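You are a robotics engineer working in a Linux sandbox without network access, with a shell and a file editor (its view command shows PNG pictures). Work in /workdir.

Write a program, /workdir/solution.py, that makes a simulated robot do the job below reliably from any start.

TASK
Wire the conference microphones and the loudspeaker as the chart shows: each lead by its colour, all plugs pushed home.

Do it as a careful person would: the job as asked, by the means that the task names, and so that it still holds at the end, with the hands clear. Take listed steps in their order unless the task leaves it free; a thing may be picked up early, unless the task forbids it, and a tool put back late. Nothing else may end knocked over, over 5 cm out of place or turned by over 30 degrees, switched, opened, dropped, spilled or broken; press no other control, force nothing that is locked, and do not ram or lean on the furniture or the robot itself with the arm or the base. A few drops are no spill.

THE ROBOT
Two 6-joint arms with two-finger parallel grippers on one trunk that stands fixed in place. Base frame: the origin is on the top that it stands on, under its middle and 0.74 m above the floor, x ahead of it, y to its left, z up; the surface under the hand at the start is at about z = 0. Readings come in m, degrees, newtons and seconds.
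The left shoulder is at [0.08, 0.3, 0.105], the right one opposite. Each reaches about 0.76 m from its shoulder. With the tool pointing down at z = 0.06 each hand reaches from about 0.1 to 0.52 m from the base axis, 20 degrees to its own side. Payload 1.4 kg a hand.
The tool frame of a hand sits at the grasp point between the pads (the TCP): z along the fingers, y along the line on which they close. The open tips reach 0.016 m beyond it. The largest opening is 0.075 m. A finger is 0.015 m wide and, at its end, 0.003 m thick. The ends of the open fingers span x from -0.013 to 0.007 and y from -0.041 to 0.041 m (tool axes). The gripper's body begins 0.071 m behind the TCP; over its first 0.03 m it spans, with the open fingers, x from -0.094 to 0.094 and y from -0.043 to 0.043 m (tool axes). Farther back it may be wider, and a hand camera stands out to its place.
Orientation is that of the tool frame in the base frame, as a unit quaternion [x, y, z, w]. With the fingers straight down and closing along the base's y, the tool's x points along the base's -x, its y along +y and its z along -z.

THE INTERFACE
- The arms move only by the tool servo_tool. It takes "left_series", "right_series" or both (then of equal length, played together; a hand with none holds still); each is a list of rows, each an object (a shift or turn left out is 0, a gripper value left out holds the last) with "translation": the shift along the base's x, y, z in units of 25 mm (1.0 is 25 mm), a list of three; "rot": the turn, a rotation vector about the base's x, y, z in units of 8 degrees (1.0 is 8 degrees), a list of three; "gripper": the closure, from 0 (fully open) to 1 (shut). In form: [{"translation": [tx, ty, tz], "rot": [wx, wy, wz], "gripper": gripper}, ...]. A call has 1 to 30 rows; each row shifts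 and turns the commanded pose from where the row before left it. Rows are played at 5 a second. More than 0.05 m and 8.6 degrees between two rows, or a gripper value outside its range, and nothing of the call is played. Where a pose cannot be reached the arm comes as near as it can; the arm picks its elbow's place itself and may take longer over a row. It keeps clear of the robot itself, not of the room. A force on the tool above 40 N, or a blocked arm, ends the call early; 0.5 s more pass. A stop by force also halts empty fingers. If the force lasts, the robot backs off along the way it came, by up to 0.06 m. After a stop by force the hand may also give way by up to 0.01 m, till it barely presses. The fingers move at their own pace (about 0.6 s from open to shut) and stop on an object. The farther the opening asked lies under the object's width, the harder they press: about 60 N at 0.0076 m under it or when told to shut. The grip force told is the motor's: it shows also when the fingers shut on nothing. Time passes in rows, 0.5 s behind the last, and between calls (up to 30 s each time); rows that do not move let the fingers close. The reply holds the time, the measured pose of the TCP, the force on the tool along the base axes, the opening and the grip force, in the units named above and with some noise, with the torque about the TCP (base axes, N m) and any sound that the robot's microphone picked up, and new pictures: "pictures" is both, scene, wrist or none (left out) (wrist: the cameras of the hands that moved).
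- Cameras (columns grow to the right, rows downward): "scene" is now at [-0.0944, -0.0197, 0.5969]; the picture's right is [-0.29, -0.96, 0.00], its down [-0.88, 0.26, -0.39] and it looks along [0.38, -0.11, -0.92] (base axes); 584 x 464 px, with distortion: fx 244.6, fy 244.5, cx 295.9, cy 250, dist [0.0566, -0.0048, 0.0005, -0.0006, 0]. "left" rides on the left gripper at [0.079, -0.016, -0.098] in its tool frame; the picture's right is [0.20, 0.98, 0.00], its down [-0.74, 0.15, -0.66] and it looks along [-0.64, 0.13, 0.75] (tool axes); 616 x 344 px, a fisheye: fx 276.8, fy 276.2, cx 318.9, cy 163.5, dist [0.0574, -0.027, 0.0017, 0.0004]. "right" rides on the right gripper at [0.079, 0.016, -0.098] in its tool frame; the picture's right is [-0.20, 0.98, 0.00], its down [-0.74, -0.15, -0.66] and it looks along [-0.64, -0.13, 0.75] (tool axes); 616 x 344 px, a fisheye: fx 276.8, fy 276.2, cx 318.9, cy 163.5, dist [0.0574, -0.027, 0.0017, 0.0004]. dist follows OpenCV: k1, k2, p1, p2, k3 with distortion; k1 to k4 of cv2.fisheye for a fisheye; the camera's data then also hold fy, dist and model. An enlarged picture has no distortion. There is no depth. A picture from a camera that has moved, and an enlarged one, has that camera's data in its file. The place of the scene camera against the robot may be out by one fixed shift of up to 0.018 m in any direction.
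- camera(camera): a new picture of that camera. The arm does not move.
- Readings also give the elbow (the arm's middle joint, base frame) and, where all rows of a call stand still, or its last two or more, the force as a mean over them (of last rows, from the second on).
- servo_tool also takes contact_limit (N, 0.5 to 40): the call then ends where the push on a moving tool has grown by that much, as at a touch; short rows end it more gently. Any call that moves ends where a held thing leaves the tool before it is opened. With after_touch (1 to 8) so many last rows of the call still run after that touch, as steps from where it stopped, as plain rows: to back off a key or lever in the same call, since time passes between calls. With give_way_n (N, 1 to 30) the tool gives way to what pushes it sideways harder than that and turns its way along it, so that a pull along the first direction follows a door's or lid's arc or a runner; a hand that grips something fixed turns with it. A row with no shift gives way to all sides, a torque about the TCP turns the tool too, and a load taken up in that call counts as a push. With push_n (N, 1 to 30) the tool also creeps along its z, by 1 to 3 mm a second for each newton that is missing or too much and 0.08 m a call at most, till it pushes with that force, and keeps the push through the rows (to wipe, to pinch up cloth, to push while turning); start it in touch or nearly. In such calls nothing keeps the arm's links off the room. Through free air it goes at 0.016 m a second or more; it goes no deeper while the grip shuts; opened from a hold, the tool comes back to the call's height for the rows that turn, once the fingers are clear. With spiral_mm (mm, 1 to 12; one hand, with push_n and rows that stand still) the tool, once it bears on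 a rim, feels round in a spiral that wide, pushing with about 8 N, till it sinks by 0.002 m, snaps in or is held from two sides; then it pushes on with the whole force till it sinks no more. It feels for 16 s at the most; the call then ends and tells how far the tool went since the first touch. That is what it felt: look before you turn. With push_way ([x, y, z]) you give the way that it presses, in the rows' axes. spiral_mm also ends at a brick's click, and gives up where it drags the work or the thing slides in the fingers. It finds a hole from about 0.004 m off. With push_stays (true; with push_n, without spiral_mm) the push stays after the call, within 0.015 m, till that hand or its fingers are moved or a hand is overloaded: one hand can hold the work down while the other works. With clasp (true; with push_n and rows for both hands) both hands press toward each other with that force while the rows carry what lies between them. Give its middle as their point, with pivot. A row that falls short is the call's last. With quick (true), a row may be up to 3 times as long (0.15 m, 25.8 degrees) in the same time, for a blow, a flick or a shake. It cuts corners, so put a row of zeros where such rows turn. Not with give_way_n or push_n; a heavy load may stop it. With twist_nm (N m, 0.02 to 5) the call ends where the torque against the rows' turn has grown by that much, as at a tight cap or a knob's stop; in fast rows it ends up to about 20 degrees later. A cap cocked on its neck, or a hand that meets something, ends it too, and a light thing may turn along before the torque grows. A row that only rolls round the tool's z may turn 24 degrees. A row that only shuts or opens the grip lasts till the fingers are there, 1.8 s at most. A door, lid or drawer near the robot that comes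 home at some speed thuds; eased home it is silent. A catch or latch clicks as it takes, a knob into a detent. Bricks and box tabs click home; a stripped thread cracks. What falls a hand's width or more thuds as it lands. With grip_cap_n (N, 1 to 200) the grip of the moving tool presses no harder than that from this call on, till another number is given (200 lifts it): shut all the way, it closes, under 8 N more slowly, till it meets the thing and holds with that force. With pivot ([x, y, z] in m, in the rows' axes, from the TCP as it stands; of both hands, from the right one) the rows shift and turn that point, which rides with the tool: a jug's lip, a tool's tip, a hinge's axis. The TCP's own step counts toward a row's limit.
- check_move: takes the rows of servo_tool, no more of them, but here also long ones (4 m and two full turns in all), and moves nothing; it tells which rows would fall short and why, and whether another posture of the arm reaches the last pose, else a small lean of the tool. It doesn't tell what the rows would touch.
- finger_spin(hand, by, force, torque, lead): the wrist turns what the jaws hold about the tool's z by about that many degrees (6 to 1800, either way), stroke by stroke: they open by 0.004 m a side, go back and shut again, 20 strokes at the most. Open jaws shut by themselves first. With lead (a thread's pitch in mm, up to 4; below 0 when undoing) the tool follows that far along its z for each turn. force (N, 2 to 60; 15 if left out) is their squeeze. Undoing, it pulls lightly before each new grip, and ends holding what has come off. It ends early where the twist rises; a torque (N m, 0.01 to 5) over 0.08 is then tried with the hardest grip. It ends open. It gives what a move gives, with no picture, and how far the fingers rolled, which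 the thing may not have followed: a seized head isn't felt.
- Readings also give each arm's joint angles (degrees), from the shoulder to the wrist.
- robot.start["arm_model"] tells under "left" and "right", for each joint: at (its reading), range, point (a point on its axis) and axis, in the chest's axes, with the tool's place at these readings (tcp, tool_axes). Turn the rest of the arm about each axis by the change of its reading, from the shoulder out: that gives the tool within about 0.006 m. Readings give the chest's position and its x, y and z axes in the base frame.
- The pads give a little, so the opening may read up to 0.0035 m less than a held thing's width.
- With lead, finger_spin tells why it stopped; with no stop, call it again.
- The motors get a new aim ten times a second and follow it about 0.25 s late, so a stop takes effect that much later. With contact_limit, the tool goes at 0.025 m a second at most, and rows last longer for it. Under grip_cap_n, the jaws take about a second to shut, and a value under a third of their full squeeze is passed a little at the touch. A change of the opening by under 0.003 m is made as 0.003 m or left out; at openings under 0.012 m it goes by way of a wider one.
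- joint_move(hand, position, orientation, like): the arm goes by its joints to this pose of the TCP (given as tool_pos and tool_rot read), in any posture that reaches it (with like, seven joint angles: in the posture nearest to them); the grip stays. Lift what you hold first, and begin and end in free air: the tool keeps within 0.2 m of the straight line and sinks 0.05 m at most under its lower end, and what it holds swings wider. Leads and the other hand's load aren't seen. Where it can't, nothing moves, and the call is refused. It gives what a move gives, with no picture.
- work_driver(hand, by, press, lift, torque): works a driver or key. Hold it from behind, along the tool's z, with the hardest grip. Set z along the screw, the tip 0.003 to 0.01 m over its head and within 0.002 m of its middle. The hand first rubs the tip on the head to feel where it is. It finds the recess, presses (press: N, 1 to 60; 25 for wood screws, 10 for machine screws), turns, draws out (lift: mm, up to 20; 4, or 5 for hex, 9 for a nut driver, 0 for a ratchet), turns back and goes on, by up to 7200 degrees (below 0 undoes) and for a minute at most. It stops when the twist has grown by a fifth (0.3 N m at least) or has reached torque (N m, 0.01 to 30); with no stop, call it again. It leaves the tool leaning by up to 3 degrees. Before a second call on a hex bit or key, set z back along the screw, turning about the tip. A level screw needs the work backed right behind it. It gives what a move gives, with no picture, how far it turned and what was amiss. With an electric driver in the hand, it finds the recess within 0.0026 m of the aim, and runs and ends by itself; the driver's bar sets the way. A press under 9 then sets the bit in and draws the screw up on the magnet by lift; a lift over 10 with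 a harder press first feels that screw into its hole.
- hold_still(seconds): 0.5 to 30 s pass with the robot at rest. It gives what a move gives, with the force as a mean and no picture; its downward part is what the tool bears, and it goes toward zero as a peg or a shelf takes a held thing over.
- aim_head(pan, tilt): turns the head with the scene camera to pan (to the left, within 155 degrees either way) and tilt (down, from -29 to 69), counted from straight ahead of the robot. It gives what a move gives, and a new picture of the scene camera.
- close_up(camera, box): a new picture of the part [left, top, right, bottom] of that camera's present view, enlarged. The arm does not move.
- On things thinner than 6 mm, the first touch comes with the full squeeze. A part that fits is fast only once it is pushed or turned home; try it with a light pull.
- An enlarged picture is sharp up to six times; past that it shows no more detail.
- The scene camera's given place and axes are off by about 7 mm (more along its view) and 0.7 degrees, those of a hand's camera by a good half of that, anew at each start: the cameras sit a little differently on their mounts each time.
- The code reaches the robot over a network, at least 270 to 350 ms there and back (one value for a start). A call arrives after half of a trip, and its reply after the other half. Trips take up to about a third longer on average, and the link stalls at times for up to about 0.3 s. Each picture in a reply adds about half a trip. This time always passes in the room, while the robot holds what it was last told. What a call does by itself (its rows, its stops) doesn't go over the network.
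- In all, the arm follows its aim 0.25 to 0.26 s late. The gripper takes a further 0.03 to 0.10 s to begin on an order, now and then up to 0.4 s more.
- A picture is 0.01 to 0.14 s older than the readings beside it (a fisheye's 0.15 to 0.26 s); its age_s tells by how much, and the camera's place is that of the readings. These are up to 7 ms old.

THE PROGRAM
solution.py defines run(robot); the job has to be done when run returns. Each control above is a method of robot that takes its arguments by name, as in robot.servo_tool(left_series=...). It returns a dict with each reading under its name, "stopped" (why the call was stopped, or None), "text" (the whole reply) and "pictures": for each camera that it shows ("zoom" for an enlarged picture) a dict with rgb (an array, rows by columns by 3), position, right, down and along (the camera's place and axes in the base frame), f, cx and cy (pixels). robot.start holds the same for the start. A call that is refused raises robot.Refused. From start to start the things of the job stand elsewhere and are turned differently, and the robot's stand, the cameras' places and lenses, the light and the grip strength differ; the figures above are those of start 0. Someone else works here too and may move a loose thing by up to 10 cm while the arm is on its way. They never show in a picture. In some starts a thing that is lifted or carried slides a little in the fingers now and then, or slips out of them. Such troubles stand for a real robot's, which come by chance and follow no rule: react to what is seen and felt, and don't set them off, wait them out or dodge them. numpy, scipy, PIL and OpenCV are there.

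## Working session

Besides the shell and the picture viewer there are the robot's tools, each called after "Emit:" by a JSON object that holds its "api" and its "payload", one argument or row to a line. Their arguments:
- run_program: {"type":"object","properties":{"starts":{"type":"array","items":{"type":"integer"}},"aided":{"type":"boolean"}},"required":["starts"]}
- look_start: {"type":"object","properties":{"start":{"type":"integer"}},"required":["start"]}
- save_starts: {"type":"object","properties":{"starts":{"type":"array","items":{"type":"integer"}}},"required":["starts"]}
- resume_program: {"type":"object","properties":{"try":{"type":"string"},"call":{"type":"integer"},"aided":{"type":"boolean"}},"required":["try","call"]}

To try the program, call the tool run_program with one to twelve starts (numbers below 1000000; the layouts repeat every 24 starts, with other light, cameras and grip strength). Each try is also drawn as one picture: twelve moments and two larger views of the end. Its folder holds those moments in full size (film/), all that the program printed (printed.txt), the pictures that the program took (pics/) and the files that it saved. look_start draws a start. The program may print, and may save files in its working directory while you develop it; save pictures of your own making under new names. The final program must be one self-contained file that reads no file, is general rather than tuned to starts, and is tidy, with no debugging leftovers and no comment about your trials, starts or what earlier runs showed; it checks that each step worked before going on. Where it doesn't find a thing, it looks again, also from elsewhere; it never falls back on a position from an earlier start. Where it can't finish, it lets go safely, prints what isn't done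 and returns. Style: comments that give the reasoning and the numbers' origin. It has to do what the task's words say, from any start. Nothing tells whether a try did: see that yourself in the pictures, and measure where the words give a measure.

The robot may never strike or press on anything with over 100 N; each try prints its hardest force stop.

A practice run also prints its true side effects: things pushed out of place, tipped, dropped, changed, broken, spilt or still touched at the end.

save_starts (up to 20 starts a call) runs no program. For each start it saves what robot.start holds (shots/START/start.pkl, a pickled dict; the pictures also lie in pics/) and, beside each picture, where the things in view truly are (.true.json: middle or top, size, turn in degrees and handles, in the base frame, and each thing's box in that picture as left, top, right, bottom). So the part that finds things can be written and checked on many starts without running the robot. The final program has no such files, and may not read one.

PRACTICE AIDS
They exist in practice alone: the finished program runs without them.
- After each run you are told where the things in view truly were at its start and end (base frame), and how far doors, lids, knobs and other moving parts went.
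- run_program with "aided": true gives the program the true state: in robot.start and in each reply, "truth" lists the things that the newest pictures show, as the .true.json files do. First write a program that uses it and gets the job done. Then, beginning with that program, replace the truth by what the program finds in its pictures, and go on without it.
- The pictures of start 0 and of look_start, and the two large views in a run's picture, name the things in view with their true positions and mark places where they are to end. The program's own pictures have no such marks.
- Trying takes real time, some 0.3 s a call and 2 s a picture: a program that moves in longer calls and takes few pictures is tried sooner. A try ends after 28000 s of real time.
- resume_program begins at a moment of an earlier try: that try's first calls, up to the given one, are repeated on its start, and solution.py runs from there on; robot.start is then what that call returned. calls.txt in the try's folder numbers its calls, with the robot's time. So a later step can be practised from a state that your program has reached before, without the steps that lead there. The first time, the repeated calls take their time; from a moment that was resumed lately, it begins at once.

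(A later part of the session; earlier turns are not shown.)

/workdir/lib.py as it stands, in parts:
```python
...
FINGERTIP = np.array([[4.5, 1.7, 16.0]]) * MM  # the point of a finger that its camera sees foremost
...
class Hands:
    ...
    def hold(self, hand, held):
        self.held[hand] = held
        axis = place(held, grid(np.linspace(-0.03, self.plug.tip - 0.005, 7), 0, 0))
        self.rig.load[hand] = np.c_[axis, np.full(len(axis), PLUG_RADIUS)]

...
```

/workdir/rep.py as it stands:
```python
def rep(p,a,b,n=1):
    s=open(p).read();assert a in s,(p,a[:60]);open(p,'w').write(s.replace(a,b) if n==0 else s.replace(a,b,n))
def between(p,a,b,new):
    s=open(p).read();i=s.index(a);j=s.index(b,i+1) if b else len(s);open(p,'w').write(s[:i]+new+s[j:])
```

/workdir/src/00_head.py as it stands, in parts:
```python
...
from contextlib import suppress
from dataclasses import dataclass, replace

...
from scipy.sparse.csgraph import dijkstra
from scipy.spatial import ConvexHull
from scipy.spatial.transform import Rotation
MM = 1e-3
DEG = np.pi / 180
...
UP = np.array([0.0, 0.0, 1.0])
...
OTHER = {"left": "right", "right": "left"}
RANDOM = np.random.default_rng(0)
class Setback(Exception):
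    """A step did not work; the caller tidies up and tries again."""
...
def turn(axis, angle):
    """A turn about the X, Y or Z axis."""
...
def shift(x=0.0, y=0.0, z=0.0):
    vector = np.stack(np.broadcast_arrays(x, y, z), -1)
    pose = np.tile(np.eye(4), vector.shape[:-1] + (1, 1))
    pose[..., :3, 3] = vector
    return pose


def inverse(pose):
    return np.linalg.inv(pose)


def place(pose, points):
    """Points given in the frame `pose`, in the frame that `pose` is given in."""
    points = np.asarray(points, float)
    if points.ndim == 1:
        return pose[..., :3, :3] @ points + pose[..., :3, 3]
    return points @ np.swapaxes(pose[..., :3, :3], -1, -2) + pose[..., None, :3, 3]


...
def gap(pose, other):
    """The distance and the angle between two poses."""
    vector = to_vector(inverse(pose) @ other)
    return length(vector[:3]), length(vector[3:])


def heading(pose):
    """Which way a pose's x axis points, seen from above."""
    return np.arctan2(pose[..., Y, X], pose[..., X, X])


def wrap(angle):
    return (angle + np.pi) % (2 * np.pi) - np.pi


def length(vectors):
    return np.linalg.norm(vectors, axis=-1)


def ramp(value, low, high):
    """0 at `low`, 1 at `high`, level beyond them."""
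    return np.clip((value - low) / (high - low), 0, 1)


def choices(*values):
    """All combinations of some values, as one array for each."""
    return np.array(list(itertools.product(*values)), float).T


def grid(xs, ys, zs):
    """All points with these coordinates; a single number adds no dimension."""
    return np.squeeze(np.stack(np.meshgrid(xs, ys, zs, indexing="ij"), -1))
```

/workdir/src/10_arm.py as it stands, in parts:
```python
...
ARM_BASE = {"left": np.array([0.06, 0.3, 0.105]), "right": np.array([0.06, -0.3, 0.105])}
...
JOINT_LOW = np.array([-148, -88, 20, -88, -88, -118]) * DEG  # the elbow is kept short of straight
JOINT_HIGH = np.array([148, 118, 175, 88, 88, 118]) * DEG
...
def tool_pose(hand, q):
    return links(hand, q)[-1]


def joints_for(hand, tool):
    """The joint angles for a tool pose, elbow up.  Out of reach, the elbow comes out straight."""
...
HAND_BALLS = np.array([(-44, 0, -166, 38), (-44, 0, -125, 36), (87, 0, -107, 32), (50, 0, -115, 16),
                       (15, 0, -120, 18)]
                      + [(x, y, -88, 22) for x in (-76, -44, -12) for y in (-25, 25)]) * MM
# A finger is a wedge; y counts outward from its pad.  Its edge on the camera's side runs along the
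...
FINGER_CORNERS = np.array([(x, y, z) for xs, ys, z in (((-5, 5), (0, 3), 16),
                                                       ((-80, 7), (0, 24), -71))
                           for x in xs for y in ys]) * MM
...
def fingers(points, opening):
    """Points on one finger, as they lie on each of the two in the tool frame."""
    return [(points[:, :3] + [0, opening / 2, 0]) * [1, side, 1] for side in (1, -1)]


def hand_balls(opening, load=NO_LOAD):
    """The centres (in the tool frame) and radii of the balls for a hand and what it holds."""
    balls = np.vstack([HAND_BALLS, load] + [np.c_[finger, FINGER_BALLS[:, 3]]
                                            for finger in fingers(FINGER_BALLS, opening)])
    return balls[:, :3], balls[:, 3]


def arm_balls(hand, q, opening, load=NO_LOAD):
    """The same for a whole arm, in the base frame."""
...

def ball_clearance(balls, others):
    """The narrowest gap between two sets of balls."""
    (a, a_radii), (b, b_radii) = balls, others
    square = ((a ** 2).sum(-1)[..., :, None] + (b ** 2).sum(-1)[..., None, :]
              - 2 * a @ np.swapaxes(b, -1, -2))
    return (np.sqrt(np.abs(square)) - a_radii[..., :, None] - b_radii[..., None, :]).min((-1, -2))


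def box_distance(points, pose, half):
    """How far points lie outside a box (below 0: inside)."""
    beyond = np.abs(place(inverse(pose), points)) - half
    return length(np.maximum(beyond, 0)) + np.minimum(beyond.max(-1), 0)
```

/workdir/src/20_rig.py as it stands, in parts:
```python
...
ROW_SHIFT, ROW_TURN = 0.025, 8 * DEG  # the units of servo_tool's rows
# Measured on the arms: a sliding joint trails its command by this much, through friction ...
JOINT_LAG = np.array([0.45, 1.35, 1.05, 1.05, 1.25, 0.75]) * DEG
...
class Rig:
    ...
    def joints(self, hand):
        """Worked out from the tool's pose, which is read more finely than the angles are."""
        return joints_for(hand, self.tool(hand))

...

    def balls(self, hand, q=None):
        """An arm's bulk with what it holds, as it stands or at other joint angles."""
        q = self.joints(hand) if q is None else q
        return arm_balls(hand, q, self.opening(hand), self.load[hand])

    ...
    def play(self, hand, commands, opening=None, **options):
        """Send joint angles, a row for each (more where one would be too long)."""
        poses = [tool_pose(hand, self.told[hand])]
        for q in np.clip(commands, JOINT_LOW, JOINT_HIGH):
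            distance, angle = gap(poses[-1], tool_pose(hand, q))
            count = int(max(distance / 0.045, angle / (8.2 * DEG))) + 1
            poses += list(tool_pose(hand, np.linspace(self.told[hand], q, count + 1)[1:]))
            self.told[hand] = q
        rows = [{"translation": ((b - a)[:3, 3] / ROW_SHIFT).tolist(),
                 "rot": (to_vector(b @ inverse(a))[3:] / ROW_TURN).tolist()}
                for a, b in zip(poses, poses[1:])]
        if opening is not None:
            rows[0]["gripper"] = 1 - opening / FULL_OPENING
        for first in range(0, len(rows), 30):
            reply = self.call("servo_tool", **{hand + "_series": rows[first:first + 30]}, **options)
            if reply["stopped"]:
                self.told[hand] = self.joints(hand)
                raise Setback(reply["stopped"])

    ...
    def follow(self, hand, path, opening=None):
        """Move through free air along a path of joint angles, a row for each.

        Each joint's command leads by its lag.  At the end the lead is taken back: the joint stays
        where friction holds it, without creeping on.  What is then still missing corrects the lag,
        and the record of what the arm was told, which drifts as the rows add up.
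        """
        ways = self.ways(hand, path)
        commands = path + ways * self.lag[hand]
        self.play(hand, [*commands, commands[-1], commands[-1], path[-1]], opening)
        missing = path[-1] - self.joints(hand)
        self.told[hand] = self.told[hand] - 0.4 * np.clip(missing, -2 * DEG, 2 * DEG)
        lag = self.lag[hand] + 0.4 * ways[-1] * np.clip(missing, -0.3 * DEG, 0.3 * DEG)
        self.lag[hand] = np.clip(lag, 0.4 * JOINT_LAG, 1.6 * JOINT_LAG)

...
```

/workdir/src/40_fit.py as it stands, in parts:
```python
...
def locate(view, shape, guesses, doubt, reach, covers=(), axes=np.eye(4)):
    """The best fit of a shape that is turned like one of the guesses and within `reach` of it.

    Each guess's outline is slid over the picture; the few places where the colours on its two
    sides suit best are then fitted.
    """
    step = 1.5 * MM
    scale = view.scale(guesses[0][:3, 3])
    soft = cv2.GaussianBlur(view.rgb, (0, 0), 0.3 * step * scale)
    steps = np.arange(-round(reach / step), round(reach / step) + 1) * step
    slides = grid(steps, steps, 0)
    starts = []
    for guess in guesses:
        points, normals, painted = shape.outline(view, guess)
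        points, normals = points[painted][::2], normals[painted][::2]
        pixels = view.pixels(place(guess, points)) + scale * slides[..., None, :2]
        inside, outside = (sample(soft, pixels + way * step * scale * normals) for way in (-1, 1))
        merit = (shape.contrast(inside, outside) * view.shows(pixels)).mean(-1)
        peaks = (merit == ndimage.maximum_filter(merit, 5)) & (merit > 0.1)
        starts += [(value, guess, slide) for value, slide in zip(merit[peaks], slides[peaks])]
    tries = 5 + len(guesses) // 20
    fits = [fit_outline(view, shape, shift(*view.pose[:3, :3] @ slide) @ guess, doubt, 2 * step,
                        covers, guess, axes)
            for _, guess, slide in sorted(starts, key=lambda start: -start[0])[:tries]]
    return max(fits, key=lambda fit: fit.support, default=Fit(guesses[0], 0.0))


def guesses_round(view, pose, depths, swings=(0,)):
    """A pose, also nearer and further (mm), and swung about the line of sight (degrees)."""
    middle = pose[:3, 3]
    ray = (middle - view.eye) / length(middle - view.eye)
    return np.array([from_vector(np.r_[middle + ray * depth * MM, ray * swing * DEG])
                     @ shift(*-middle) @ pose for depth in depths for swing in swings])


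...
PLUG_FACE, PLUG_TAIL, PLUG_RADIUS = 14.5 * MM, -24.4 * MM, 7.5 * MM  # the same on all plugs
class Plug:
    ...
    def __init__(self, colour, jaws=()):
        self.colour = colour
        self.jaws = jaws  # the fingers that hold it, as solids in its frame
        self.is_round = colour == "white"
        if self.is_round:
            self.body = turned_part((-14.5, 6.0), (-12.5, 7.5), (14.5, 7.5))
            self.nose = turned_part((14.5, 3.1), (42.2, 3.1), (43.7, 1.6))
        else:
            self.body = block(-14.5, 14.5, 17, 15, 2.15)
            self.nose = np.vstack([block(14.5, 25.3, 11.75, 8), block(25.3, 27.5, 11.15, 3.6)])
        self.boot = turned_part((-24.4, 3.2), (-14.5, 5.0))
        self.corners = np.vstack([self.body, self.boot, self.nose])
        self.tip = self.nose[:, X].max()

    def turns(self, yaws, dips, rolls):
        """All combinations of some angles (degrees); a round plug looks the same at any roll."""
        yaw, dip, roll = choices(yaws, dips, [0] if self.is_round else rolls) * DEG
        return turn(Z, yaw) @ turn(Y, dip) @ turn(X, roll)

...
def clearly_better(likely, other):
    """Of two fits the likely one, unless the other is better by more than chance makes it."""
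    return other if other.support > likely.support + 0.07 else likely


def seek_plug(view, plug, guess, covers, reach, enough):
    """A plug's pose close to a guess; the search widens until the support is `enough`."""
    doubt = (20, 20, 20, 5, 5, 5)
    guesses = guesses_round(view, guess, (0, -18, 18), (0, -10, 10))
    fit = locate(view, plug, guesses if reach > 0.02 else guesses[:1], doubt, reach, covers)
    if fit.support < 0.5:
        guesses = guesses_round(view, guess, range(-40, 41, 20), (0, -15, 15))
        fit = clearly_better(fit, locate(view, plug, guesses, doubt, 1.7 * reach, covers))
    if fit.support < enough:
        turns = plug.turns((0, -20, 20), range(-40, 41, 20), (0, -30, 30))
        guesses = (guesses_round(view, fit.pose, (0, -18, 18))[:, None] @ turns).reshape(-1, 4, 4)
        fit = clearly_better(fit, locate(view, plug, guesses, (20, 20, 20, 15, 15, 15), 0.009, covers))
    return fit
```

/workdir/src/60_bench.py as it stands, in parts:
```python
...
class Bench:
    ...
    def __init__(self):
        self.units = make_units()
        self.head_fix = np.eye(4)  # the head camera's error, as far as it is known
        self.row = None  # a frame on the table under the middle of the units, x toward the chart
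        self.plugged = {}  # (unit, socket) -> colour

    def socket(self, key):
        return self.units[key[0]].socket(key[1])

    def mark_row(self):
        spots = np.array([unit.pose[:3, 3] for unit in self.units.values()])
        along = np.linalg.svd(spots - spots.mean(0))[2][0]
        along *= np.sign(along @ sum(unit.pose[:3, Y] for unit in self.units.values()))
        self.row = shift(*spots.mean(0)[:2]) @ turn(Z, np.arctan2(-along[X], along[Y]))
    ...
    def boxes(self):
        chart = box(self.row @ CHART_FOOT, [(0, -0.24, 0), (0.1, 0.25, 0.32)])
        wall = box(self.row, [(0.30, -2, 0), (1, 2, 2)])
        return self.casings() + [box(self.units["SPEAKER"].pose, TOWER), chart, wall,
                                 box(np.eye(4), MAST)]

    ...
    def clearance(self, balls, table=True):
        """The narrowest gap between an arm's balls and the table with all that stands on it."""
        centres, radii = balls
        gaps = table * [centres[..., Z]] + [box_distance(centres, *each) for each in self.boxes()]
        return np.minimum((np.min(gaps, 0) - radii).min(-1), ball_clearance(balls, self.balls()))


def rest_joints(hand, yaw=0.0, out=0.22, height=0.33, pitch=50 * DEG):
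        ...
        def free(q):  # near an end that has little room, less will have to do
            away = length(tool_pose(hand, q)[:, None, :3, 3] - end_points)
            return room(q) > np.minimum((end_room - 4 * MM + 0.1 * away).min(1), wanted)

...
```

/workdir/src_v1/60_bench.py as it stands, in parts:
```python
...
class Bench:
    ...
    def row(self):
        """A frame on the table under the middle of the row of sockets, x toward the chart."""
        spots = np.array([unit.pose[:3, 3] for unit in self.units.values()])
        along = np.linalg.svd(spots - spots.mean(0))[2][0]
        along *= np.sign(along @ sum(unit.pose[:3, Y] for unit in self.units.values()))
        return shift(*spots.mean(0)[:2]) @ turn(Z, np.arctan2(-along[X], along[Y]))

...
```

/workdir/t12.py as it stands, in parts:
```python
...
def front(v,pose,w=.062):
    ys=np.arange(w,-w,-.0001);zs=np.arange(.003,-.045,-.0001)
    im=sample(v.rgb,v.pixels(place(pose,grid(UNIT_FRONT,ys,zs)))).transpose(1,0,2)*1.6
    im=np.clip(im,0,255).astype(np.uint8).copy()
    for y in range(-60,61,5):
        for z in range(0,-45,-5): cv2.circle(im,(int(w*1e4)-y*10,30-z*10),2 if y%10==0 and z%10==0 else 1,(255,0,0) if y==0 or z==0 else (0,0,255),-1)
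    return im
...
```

View /workdir/v/a.png

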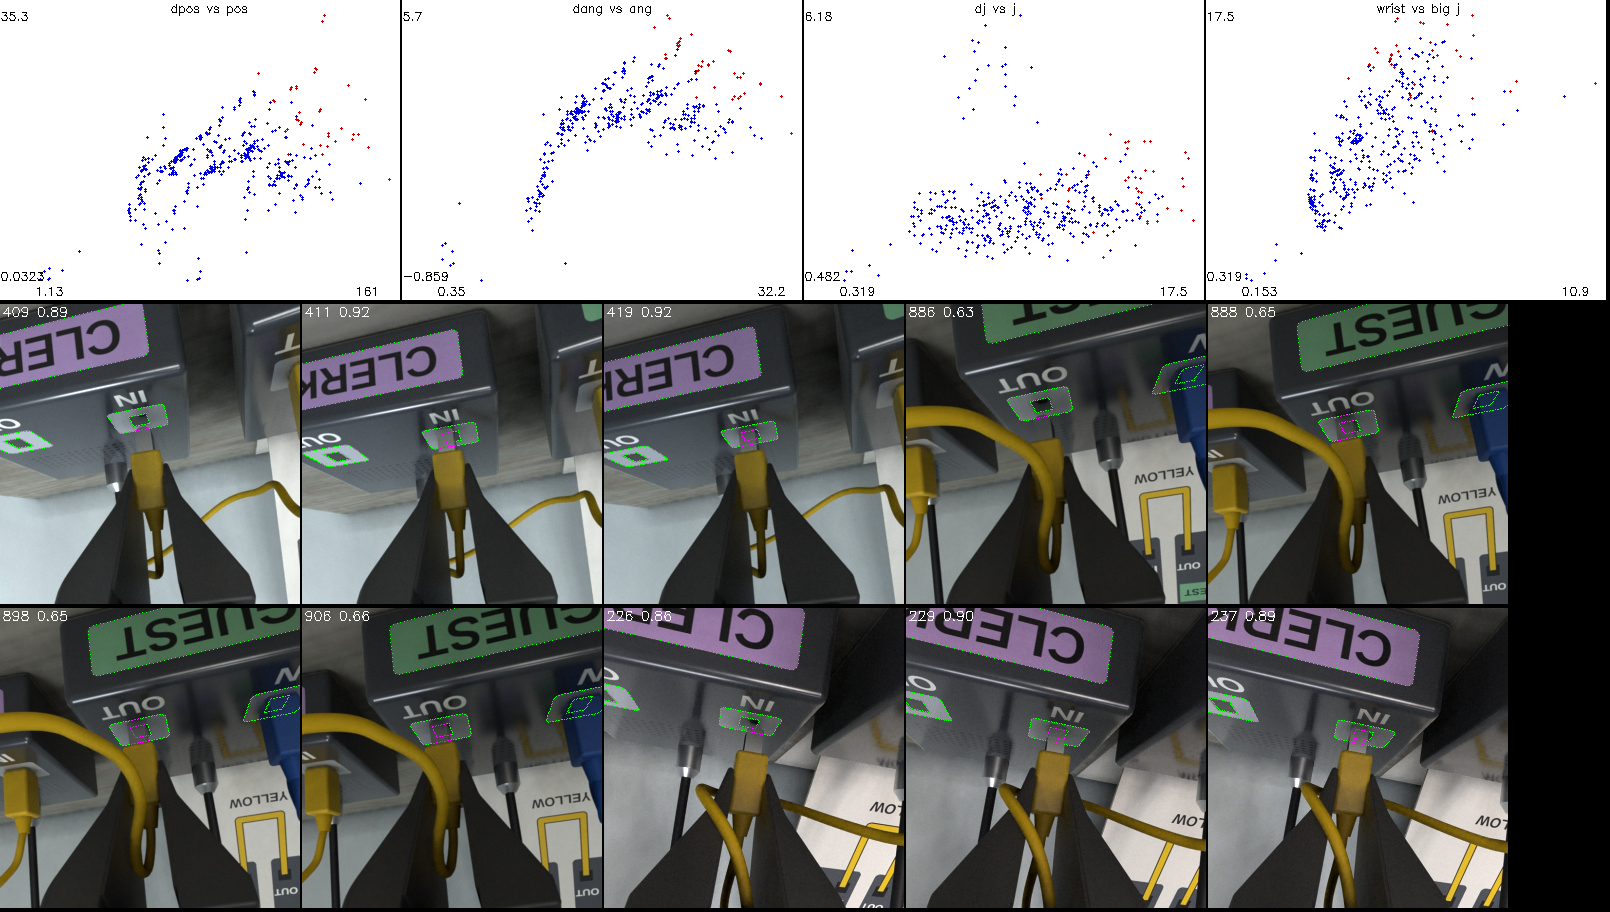

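```bash
cd /workdir && rm -rf src_v2 && cp -r src src_v2 && python3 - <<'P'
from rep import rep,between
# --- arm
rep('src/10_arm.py','''                       (15, 0, -120, 18)]
''','''                       (15, 0, -120, 18), (-85, -20, -72, 20), (-85, 20, -72, 20)]
''')
rep('src/10_arm.py','''def ball_clearance(balls, others):''','''def line_distance(points, start, end):
    """How far points lie from the stretch between two others."""
    start, way = start[..., None, :], (end - start)[..., None, :]
    share = np.clip(((points - start) * way).sum(-1) / (way ** 2).sum(-1), 0, 1)
    return length(points - start - share[..., None] * way)


def line_clearance(tool, start, end):
    """How far a gripper's body and its camera keep from the stretch between two points."""
    return (line_distance(place(tool, HAND_BALLS[:, :3]), start, end) - HAND_BALLS[:, 3]).min(-1)


def foot_clearance(hand, tool):
    """The robot keeps a hand 0.075 m from the axis of its own arm's foot."""
    return line_clearance(tool, ARM_BASE[hand] * [1, 1, 0], ARM_BASE[hand]) - 0.075


def ball_clearance(balls, others):''')
# --- rig
rep('src/20_rig.py','''            distance, angle = gap(poses[-1], tool_pose(hand, q))
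            count = int(max(distance / 0.045, angle / (8.2 * DEG))) + 1
            poses += list(tool_pose(hand, np.linspace(self.told[hand], q, count + 1)[1:]))
            self.told[hand] = q
''','''            for count in itertools.count(2):
                steps = tool_pose(hand, np.linspace(self.told[hand], q, count))
                if np.all(np.array([gap(a, b) for a, b in zip(steps, steps[1:])]) < LONGEST_ROW):
                    break
            poses += list(steps[1:])
            self.told[hand] = q
''')
rep('src/20_rig.py','''# Measured on the arms''','''LONGEST_ROW = (0.048, 8.4 * DEG)
# Measured on the arms''')
rep('src/20_rig.py','''        missing = path[-1] - self.joints(hand)
''','''        missing = (path[-1] - self.joints(hand)) * (not self.touches(hand))
''')
rep('src/20_rig.py','''    def balls(self, hand, q=None):''','''    def touches(self, hand):
        """In free air, the joints' friction shows as up to some 8 N."""
        return length(self.reading[hand + "_force"]) > 10

    def balls(self, hand, q=None):''')
# --- fit
rep('src/40_fit.py','''        points, normals = points[painted][::2], normals[painted][::2]
''','''        if painted.sum() < 20:
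            continue
        points, normals = points[painted][::2], normals[painted][::2]
''')
rep('src/40_fit.py','''        self.tip = self.nose[:, X].max()
''','''        self.tip = self.nose[:, X].max()
        self.alike = np.arange(0, 360, 10 if self.is_round else 180)  # rolls that change nothing
''')
between('src/40_fit.py','''    if fit.support < enough:
''',None,'''    turns = plug.turns((0, -20, 20), range(-40, 41, 20), (0, -30, 30))
    for _ in range(3):
        if fit.support >= enough:
            break
        guesses = (guesses_round(view, fit.pose, (0, -18, 18))[:, None] @ turns).reshape(-1, 4, 4)
        turned = locate(view, plug, guesses, (20, 20, 20, 15, 15, 15), 0.009, covers)
        if clearly_better(fit, turned) is fit:
            break
        fit = turned
    return fit
''')
# --- bench
rep('src/60_bench.py','''        self.plugged = {}  # (unit, socket) -> colour
''','''        self.plugged = {}  # (unit, socket) -> colour
        self.clutter = np.zeros((0, 3))  # points on the leads that lie about
        self.arms = []  # the balls of arms that stand in the way

    def beside(self, *arms):
        bench = copy(self)
        bench.arms = list(arms)
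        return bench
''')
rep('src/60_bench.py','''        gaps = table * [centres[..., Z]] + [box_distance(centres, *each) for each in self.boxes()]
        return np.minimum((np.min(gaps, 0) - radii).min(-1), ball_clearance(balls, self.balls()))
''','''        gaps = table * [centres[..., Z]] + [box_distance(centres, *each) for each in self.boxes()]
        return np.min([(np.min(gaps, 0) - radii).min(-1), ball_clearance(balls, self.balls())]
                      + [ball_clearance(balls, arm) - 0.02 for arm in self.arms], 0)
''')
rep('src/00_head.py','from dataclasses','from copy import copy\nfrom dataclasses')
P
cat > src/70_plan.py <<'P'
# ------------------------------------------------------------------------------------------------
# Choosing grips and places.  Many choices are drawn up, each gets a cost, and the cheapest is taken.
# ------------------------------------------------------------------------------------------------

# From where a hand first looks, in its tool frame: the arms may be 0.03 m off, and against each
# other 0.045 m.  The shift to the camera's side keeps the goal near the middle of the picture.
STAND_OFF = shift(0.02, 0, -0.062)
LOOK_OPENING, NEAR_OPENING = 0.06, 0.034
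BETWEEN_ARMS = np.array([0.25, 0.0])  # where both hands reach best
LEASH = 0.22  # a cable is 0.325 m long; 0.03 m at each end runs straight on, the rest is slack
TAIL = np.array([PLUG_TAIL - 0.03, 0, 0])  # where that straight end stops
DANGLE = 0.32  # how far below the fingers the lead's other plug ends
DETOUR = 14  # the cost of laying a plug down and picking it up again; an easy step costs 0 to 2
LINE_OF_SIGHT = np.array([-0.57, 0, 0.82])  # from a hand's camera to its fingertips
# A plug that is home, in its socket's frame: nose down, its y toward the front.
SEATED = shift(z=PLUG_FACE) @ turn(Y, 90 * DEG) @ turn(X, -90 * DEG)
# Plans stay this far inside the joints' ranges, to leave room for steering by sight.  A straight
# elbow and a wrist swayed by a right angle steer badly, so they get more.
SPARE_LOW, SPARE_HIGH = np.array([[6, 6, 22, 7, 14, 8], [6, 6, 6, 7, 14, 8]]) * DEG


def grasp(lean, along, depth):
    """The tool's pose in a plug's frame, the jaws closing along the plug's y.

    At a `lean` of 0 the fingers come straight down on the lying plug, the camera over its cable;
    at 90 degrees they come from behind, at -90 from the front.  The point `along` the plug's axis
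    lies `depth` behind the middle of the fingertips.
    """
    return shift(x=along) @ turn(Y, np.pi - lean) @ shift(z=depth - FINGERTIP[0, Z])


def plugging_grasp(pitch):
    """By the wide faces, so that the hand leans toward the front by `pitch` when the plug is in."""
    return turn(X, 90 * DEG) @ grasp(90 * DEG + pitch, 0, 6 * MM)


def nose_grasp(plug, lean):
    """By the nose, as deep as leaves the fingers' edges a little room before the plug's body."""
    grasps = grasp(lean, 0, 3 * MM * np.abs(np.cos(lean)))
    edges = place(grasps, np.array([(5, 0, 16), (-5, 0, 16), (-13, 0, 8)]) * MM)
    room = 6 * MM if plug.is_round else 4.5 * MM - 2 * MM * np.abs(np.cos(lean))
    return shift(x=PLUG_FACE + room - edges[..., X].min(-1)) @ grasps


def improve(rough_costs, fine_costs, middle, spread):
    """The lowest cost and its row of numbers, sought at random and then round the best ones.

    `fine_costs` take long to work out, and are only added where the rough ones leave a chance.
    """
    samples, costs = np.zeros((0, len(middle))), np.zeros(0)
    for share in np.geomspace(0.6, 0.1, 7):
        if len(samples):
            new = RANDOM.normal(RANDOM.choice(samples, 600), share * spread)
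        else:
            new = RANDOM.normal(middle, spread, (15000, len(middle)))
        rough = rough_costs(new)
        best = np.argsort(rough)[:min(np.isfinite(rough).sum(), 200 if len(samples) else 600)]
        if len(best):
            samples = np.vstack([samples, new[best]])
            costs = np.r_[costs, rough[best] + fine_costs(new[best])]
            best = np.argsort(costs)[:min(np.isfinite(costs).sum(), 12)]
            samples, costs = samples[best], costs[best]
    return (costs[0], samples[0]) if len(samples) else (np.inf, middle)


def posture_cost(hand, tools):
    q = joints_for(hand, tools)
    spare = np.minimum(q - JOINT_LOW - SPARE_LOW, JOINT_HIGH - SPARE_HIGH - q).min(-1)
    return np.where(spare > 0, 1 - ramp(spare, 0, 12 * DEG), np.inf)


def swollen(balls, points):
    """Balls that allow for a hand whose place at some point is known, but its turn only to 3°."""
    centres, radii = balls
    return centres, radii + 3 * DEG * length(centres - points[..., None, :])


def stand_cost(bench, hand, tools, opening, by_sight=False):
    """How awkward tool poses are; infinite where out of reach or too near to something.

    A hand that is steered `by_sight` of what stands on the table may come much nearer to it.  If
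    need be, a fingertip may slide down a casing's side.
    """
    costs = posture_cost(hand, tools)
    fine = np.isfinite(costs)
    balls = arm_balls(hand, joints_for(hand, tools[fine]), opening)
    if by_sight:
        balls = swollen(balls, place(tools[fine], [0, 0, FINGERTIP[0, Z]]))
    room = np.minimum(bench.clearance(balls, table=not by_sight) - (0 if by_sight else 0.015),
                      foot_clearance(hand, tools[fine]) - 0.01)
    room[(balls[0][..., Z] < balls[1] - 2 * MM).any(-1)] = -1
    costs[fine] += np.interp(room / MM, [-3, 3, 20], [8, 1.5, 0], left=np.inf)
    return costs


def approach_cost(bench, hand, tools, opening, by_sight=False):
    """The cost of standing at tool poses and of coming to them along the fingers."""
    return (stand_cost(bench, hand, tools, opening, by_sight)
            + stand_cost(bench, hand, tools @ STAND_OFF, LOOK_OPENING, by_sight))


def clutter_distance(points, clutter):
    return cKDTree(clutter[:, :2]).query(points[..., :2])[0]


# -- picking up ----------------------------------------------------------------------------------

@dataclass
class Pick:
    cost: float
    hand: str
    part: str
    pose: np.ndarray  # of the plug
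    grasp: np.ndarray
    opening: float


def plan_pick(bench, hand, plug, pose, onward, whim=0.0):
    """The best way for a hand to pick up a plug; `onward` gives the cost of going on with each part.

    On the body, leans round 20 degrees leave the nose free for the other hand; those round 165 are
    the same with the hand turned about.  On the nose, leans round -25 and 210 leave the body free.
    `whim` adds chance, so that a way that has failed is not tried for ever.
    """
    ends = place(pose, [(PLUG_TAIL, 0, 0), (plug.tip, 0, 0)])
    clutter = bench.clutter[line_distance(bench.clutter, *ends) > 0.015]
    picks = []
    for part, opening in (("body", 34), ("body", 25), ("nose", 30), ("boot", 20)):
        if part not in onward:
            continue
        leans = ([*range(-40, 1, 8), *range(198, 231, 6)] if part == "nose"
                 else [*range(-30, 61, 10), *range(150, 211, 10)])
        quarter, tilt, lean = choices(range(4), range(-24, 25, 12), leans)
        if part == "nose":
            grasps = nose_grasp(plug, lean * DEG)
            costs = np.minimum(np.abs(lean + 25), np.abs(lean - 210)) / 10
        else:
            grasps = grasp(lean * DEG, (-1 if part == "body" else -20) * MM, 3.5 * MM)
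            costs = np.minimum(np.abs(lean - 20), np.abs(lean - 165) + 30) / 20
        grasps = turn(X, (90 * quarter + tilt) * DEG) @ grasps
        jaws = place(pose @ grasps, grid(0, np.linspace(-1, 1, 7) * opening / 2, 16) * MM)
        costs += (approach_cost(bench, hand, pose @ grasps, opening * MM, True) + onward[part]
                  + 4 * ramp(clutter_distance(jaws, clutter).min(1), 8 * MM, 2 * MM)
                  + np.abs(tilt) / 10 + (opening < 30) + whim * RANDOM.random(len(lean)))
        picks.append(Pick(costs.min(), hand, part, pose, grasps[costs.argmin()], opening * MM))
    return cheapest(picks)


def cheapest(options):
    return min(options, key=lambda option: option.cost)


# -- plugging in ---------------------------------------------------------------------------------

def plugging_costs(bench, hand, plug, key, grasps):
    """The ways round that a plug may sit in a socket, and their costs (rows) for some grasps."""
    seats = SEATED @ turn(X, plug.alike * DEG)
    local = seats[:, None] @ grasps
    aside = np.abs(np.arctan2(local[..., Y, Z], local[..., X, Z])).ravel()
    tools = bench.socket(key) @ local.reshape(-1, 4, 4)
    above = shift(z=plug.tip - PLUG_FACE + 0.01) @ tools
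    costs = (approach_cost(bench, hand, above, 2 * PLUG_RADIUS, True)
             + stand_cost(bench, hand, tools, 2 * PLUG_RADIUS, True)
             + np.where(aside < 55 * DEG, aside / (20 * DEG), np.inf))  # it steers by the label
    return seats, costs.reshape(len(seats), -1)


def plan_seat(bench, hand, plug, key, held):
    """The pose in a socket's frame in which a hand can put the plug that it holds."""
    seats, costs = plugging_costs(bench, hand, plug, key, inverse(held))
    # With the plug further from the fingers' line, the camera would not see into the socket.
    if costs.min() == np.inf or not 0.3 < held[X, X] < 0.88 or held[Z, X] < 0:
        raise Setback(f"the {hand} hand cannot plug in with this grip")
    return seats[costs.argmin()]


def plan_plugging(bench, hand, plug, key):
    """The cost and the best grasp for plugging into a socket.

    The more the hand leans, the further it is from the goosenecks and the loudspeaker's tower, but
    the flatter is its camera's view of the socket.  A grasp may come out 3 degrees steeper.
    """
    pitches = np.arange(30, 55, 3)
    grasps = plugging_grasp(pitches * DEG)
    costs = plugging_costs(bench, hand, plug, key, grasps)[1].min(0) + (pitches - 30) / 10
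    costs = (costs[1:] + costs[:-1]) / 2
    return costs.min(), grasps[1 + costs.argmin()]


def plan_waiting(bench, helper, held, key, work):
    """The tool pose in which the helper holds a lead's other plug while the worker is at `work`.

    That is well within the cable's reach, its tail toward the socket, and over the bare table.
    """
    worker, tail = OTHER[helper], place(bench.socket(key) @ SEATED, TAIL)
    back = shift(*0.05 * UP - 0.06 * bench.row[:3, X]) @ work
    crowded = bench.beside(*(arm_balls(worker, joints_for(worker, tool), NEAR_OPENING)
                             for tool in (work, back)))

    def tools_for(samples):
        x, y, z, yaw, pitch, roll = samples.T
        yaw = yaw + np.arctan2(y - ARM_BASE[helper][Y], x - ARM_BASE[helper][X])
        return shift(x, y, z) @ turn(Z, yaw) @ turn(Y, np.pi - pitch) @ turn(Z, roll)

    def rough_costs(samples):
        tools = tools_for(samples)
        poses = tools @ held
        way = place(poses, TAIL) - tail
        return (posture_cost(helper, tools) + np.abs(poses[:, Z, 3] - 0.09) / 0.04
                + np.interp(length(way), [0.12, 0.15, 0.2], [0, 1, 8], right=np.inf)
                - 1.5 * (poses[:, :3, X] * way).sum(1) / length(way)
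                + 3 * ramp(way @ bench.row[:3, X], -0.08, -0.03)
                + 3 * ramp(line_clearance(work, tail, tail + way), 0.03, 0))

    cost, best = improve(rough_costs, lambda s: stand_cost(crowded, helper, tools_for(s), 0.01),
                         np.r_[tail[:2] - 0.1 * bench.row[:2, X], 0.12, 0, 45 * DEG, 0],
                         np.r_[0.12, 0.15, 0.04, 25 * DEG, 25 * DEG, 60 * DEG])
    if cost == np.inf:
        raise Setback(f"the {helper} hand has no place to wait")
    return tools_for(best)


# -- passing from hand to hand -------------------------------------------------------------------

def hands_clear(grasp_a, grasps_b):
    """Whether two hands on one plug keep clear of each other, either of them open."""
    def bulk(grasps, opening):
        centres, radii = hand_balls(opening)
        return swollen((place(grasps, centres), radii), np.zeros(3))

    return np.all([ball_clearance(bulk(grasp_a, a), bulk(grasps_b, b)) > -1 * MM
                   for a, b in ((0.016, NEAR_OPENING), (NEAR_OPENING, 0.008))], 0)


@dataclass
class Meeting:
    cost: float
    pose: np.ndarray = None  # of the plug
    grasps: dict = None  # by hand


def plan_meeting(bench, plug, worker, hold, vice, anchor, near):
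    """Where the worker, with the grasp `hold`, and the helper, with `vice`, can share a plug.

    The plug stays about level with the worker above it: the cable then hangs down out of the way.
    Staying low and `near` where the lead lies disturbs it least.  If the cable is fast at an
    `anchor`, its length is a hard limit, and the worker's camera must not get behind it.  The
    cameras should look down, as the table is a plainer background than the room.
    """
    helper = OTHER[worker]
    vices = turn(X, plug.alike * DEG) @ vice
    vices = vices[hands_clear(hold, vices)]
    if not len(vices):
        return Meeting(np.inf)
    wrist_up = np.arctan2(-hold[Y, Z], -hold[Z, Z])

    def meetings(samples):
        side, x, y, z, yaw, dip, roll = samples.T
        # Halfway between straight across and straight at the helper's base suits both arms.
        yaw = yaw + np.arctan2(ARM_BASE[helper][Y] - y, (ARM_BASE[helper][X] - x) / 2)
        poses = shift(x, y, z) @ turn(Z, yaw) @ turn(Y, dip) @ turn(X, wrist_up + roll)
        return poses, {helper: vices[np.int_(side % 1 * len(vices))], worker: hold}

    def rough_costs(samples):
        poses, grasps = meetings(samples)
        costs = length(samples[:, 5:]) / (30 * DEG) + np.abs(poses[:, Z, 3] - 0.12) / 0.04
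        for hand, each in grasps.items():
            tools = poses @ each
            costs += posture_cost(hand, tools) + ramp(tools[:, Z, :3] @ LINE_OF_SIGHT, -0.1, 0.5)
        if anchor is None:
            return costs + np.maximum(length(place(poses, TAIL) - near) - 0.14, 0) / 0.05
        cable = line_clearance(poses @ hold, poses[:, :3, 3], anchor)
        return (costs + 5 * ramp(cable, 0.05, 0) + np.interp(
            length(place(poses, TAIL) - anchor), [0.14, LEASH - 0.02, LEASH], [0, 1, 3], right=np.inf))

    def fine_costs(samples):
        poses, grasps = meetings(samples)
        return sum(approach_cost(bench, hand, poses @ each, NEAR_OPENING)
                   for hand, each in grasps.items())

    middle = BETWEEN_ARMS if anchor is None else (BETWEEN_ARMS + anchor[:2]) / 2
    cost, best = improve(rough_costs, fine_costs, np.r_[0, middle, 0.16, 0, 0, 0],
                         np.r_[0.5, 0.07, 0.09, 0.04, 35 * DEG, 22 * DEG, 35 * DEG])
    return Meeting(cost, *meetings(best))


def plan_regrip(bench, plug, worker, hold, final, anchor, near):
    """The two meetings by which the worker changes from the grasp `hold` to the `final` one.

    The helper best comes in line with the nose and takes it by its narrow sides.
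    """
    lowest, best = np.inf, None
    for slant, quarter in itertools.product((0, 35, -35, 60), [0] if plug.is_round else [0, 1]):
        cost = abs(slant) / 20 + quarter
        if cost + 4 < lowest:  # else it could not be much better
            vice = turn(X, quarter * 90 * DEG) @ nose_grasp(plug, (slant - 90) * DEG)
            both = [plan_meeting(bench, plug, worker, each, vice, anchor, near)
                    for each in (hold, final)]
            cost += both[0].cost + both[1].cost
            if cost < lowest:
                lowest, best = cost, both
    if best is None:
        raise Setback("the hands cannot meet")
    return best


# -- laying down ---------------------------------------------------------------------------------

def lying_cost(bench, hand, poses, grasps):
    """How badly plugs lie for being picked up with one of some grasps.

    A plug never lands just as it is meant to, so it needs room round it and may be turned.
    """
    ends = place(poses, [TAIL, -TAIL])
    costs = 4 * ramp(bench.clearance((ends, np.zeros(2)), table=False), 0.06, 0.01)
    for spring in (-25, 0, 25):
        costs += np.min([np.minimum(stand_cost(bench, hand, poses @ turn(Z, spring * DEG) @ each,
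                                               NEAR_OPENING, True), 4) for each in grasps], 0)
    return costs


def plan_lay_down(bench, hand, plug, held, near, anchor):
    """The tool pose that lays a held plug down near a point, so that it is easy to take again."""
    corners = np.vstack([place(held, plug.corners), *fingers(FINGER_CORNERS, NEAR_OPENING)])
    again = [grasp(20 * DEG, 0, 0), turn(X, np.pi) @ grasp(165 * DEG, 0, 0)]

    def tools_for(samples):
        x, y, yaw, lean = samples.T
        tools = shift(x, y) @ turn(Z, yaw) @ turn(Y, np.pi - lean)
        return shift(z=3 * MM - place(tools, corners)[..., Z].min(-1)) @ tools

    def rough_costs(samples):
        tools = tools_for(samples)
        poses = tools @ held
        costs = (length((poses[:, :3, 3] - near)[:, :2]) / 0.04 + 5 * np.abs(poses[:, Z, X])
                 + 4 * ramp(clutter_distance(poses[:, :3, 3], bench.clutter), 0.05, 0.01)
                 + posture_cost(hand, tools) + 9 * ramp(np.abs(samples[:, 3]), 28 * DEG, 40 * DEG))
        if anchor is not None:  # the further from it, the less the cable lifts the plug's tail
            costs += np.interp(length(place(poses, TAIL) - anchor), [0.1, LEASH - 0.03, LEASH],
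                               [4, 0, 3], right=np.inf)
        return costs

    def fine_costs(samples):
        tools = tools_for(samples)
        poses = tools @ held
        lying = shift(*poses[:, :2, 3].T, PLUG_RADIUS) @ turn(Z, heading(poses))
        return (approach_cost(bench, hand, shift(z=0.03) @ tools, NEAR_OPENING)
                + lying_cost(bench, hand, lying, again))

    cost, best = improve(rough_costs, fine_costs, np.r_[near[:2], 0, 0],
                         np.r_[0.07, 0.07, 2, 25 * DEG])
    if cost == np.inf:
        raise Setback("there is no place to lay the plug down")
    return tools_for(best)


def plan_lay_out(bench, worker, plug, near):
    """Tool poses on a quarter circle, by which the worker lays a dangling lead out straight.

    The other plug lands on a clear spot, its nose toward the helper.  The hand starts out pitched
    forward, as it has to be at that height, and ends fingers down with its camera leading.
    """
    helper = OTHER[worker]
    grasps = [nose_grasp(plug, -20 * DEG), turn(X, np.pi) @ nose_grasp(plug, 210 * DEG)]
    shares = np.linspace(0, 1, 5)[:, None]

    def landings(samples):
        x, y, yaw = np.transpose(samples)
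        return shift(x, y, PLUG_RADIUS) @ turn(Z, yaw)

    def arcs(samples):
        poses, angles = landings(samples), shares * 80 * DEG
        x, y, _ = np.moveaxis((poses @ shift(x=-DANGLE * np.sin(angles)))[..., :3, 3], -1, 0)
        yaw = np.arctan2(y - ARM_BASE[worker][Y], x - ARM_BASE[worker][X])
        roll = np.clip(wrap(yaw[-1] - heading(poses)), -90 * DEG, 90 * DEG)
        return (shift(x, y, DANGLE * np.cos(angles) + 0.04 * (shares == 0)) @ turn(Z, yaw)
                @ turn(Y, np.pi - 60 * DEG * (1 - shares ** 2)) @ turn(Z, roll))

    def rough_costs(samples):
        spots = landings(samples)[:, :3, 3]
        return (posture_cost(worker, arcs(samples)).mean(0) + length((spots - near)[:, :2]) / 0.1
                + 5 * ramp(clutter_distance(spots, bench.clutter), 0.08, 0.01))

    def fine_costs(samples):
        return (sum(stand_cost(bench, worker, tools, 2 * PLUG_RADIUS) for tools in arcs(samples))
                + lying_cost(bench, helper, landings(samples), grasps))

    cost, best = improve(rough_costs, fine_costs,
                         np.r_[BETWEEN_ARMS, np.sign(ARM_BASE[helper][Y]) * 90 * DEG],
                         np.r_[0.06, 0.1, 30 * DEG])
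    if cost == np.inf:
        raise Setback("there is no place to lay the lead out")
    return arcs([best])[:, 0], landings(best)[:3, 3]
P
sed -i 's/from scipy.spatial import ConvexHull/from scipy.spatial import ConvexHull, cKDTree/' src/00_head.py
./build.sh; cat t14.py | head -30; cat truthlib.py | head -40
```

```text
from dev import *
from lib import *
from truthlib import things
import time,sys
NM={'SPEAKER':'loudspeaker','CONTROL':'control unit','CHAIR':'chair microphone','GUEST':'guest microphone','CLERK':'clerk microphone'}
W={'white':[('CONTROL','SPEAKER'),('SPEAKER','IN')],'red':[('CHAIR','IN'),('CONTROL','MICS')],'blue':[('CHAIR','OUT'),('GUEST','IN')],'yellow':[('GUEST','OUT'),('CLERK','IN')]}
def world(s):
    T=things(s);D={t['name']:t for t in T};b=Bench()
    for n in b.units:
        if NM[n] in D: t=D[NM[n]];b.units[n].pose=shift(*t['centre'][:2],.042)@turn(Z,(t['yaw']+90)*DEG)@shift(x=-.0286)
    if s in (20,23):
        d=glob.glob('runs/01[12]_start%d'%s)[0];S=[]
        V=[View(load(e['file'])) for e in readlog(d) if e['name']=='close_up'][:6]
        for v,m in zip(V,itertools.product((.25,.52),(-.34,0,.34))): S+=sight_units(v,m,.3,make_units().values())
        F=best_sightings(S);off=b.units['CONTROL'].pose[:3,3]-F['CONTROL'].pose[:3,3]
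        for n in F: b.units[n].pose=shift(*off)@F[n].pose
    if b.units['CHAIR'].pose is None:
        P=b.units['GUEST'].pose.copy();P[:3,3]=.54*P[:3,3]+.46*b.units['CONTROL'].pose[:3,3];b.units['CHAIR'].pose=P
    b.mark_row()
    PL={c:[shift(*t['centre'][:2],.0075)@turn(Z,(t['yaw']+90)*DEG) for t in T if t['name']==c+' plug'] for c in W}
    return b,PL
def desc(H,w):
    v=H[0].grasps[OTHER[w]]
    return 'q%d s%d '%(abs(v[1,1])<.5,round(np.arccos(-v[0,2])/DEG))+' '.join('%s y%.0f d%.0f'%(np.round(m.pose[:3,3]*100).astype(int),heading(m.pose)/DEG,-np.arcsin(m.pose[2,0])/DEG) for m in H)
def gd(g): return 'lean %d'%round(np.arctan2(g[0,2],-g[0,0])/DEG%360)
if __name__=='__main__':
  for s in map(int,sys.argv[1:]):
    b,PL=world(s)
    for c in W:
        pl=Plug(c);P=sorted(PL[c],key=lambda p:p[1,3]*(1 if c in('white','red') else -1))
import json,numpy as np
def things(s):
    seen={}
    for c in ['scene','left','right']:
        for t in json.load(open(f'/workdir/shots/{s%24}/pics/000_{c}.true.json'))['things']:
            seen[(t['name'],tuple(t['centre']))]=t
    return list(seen.values())
```

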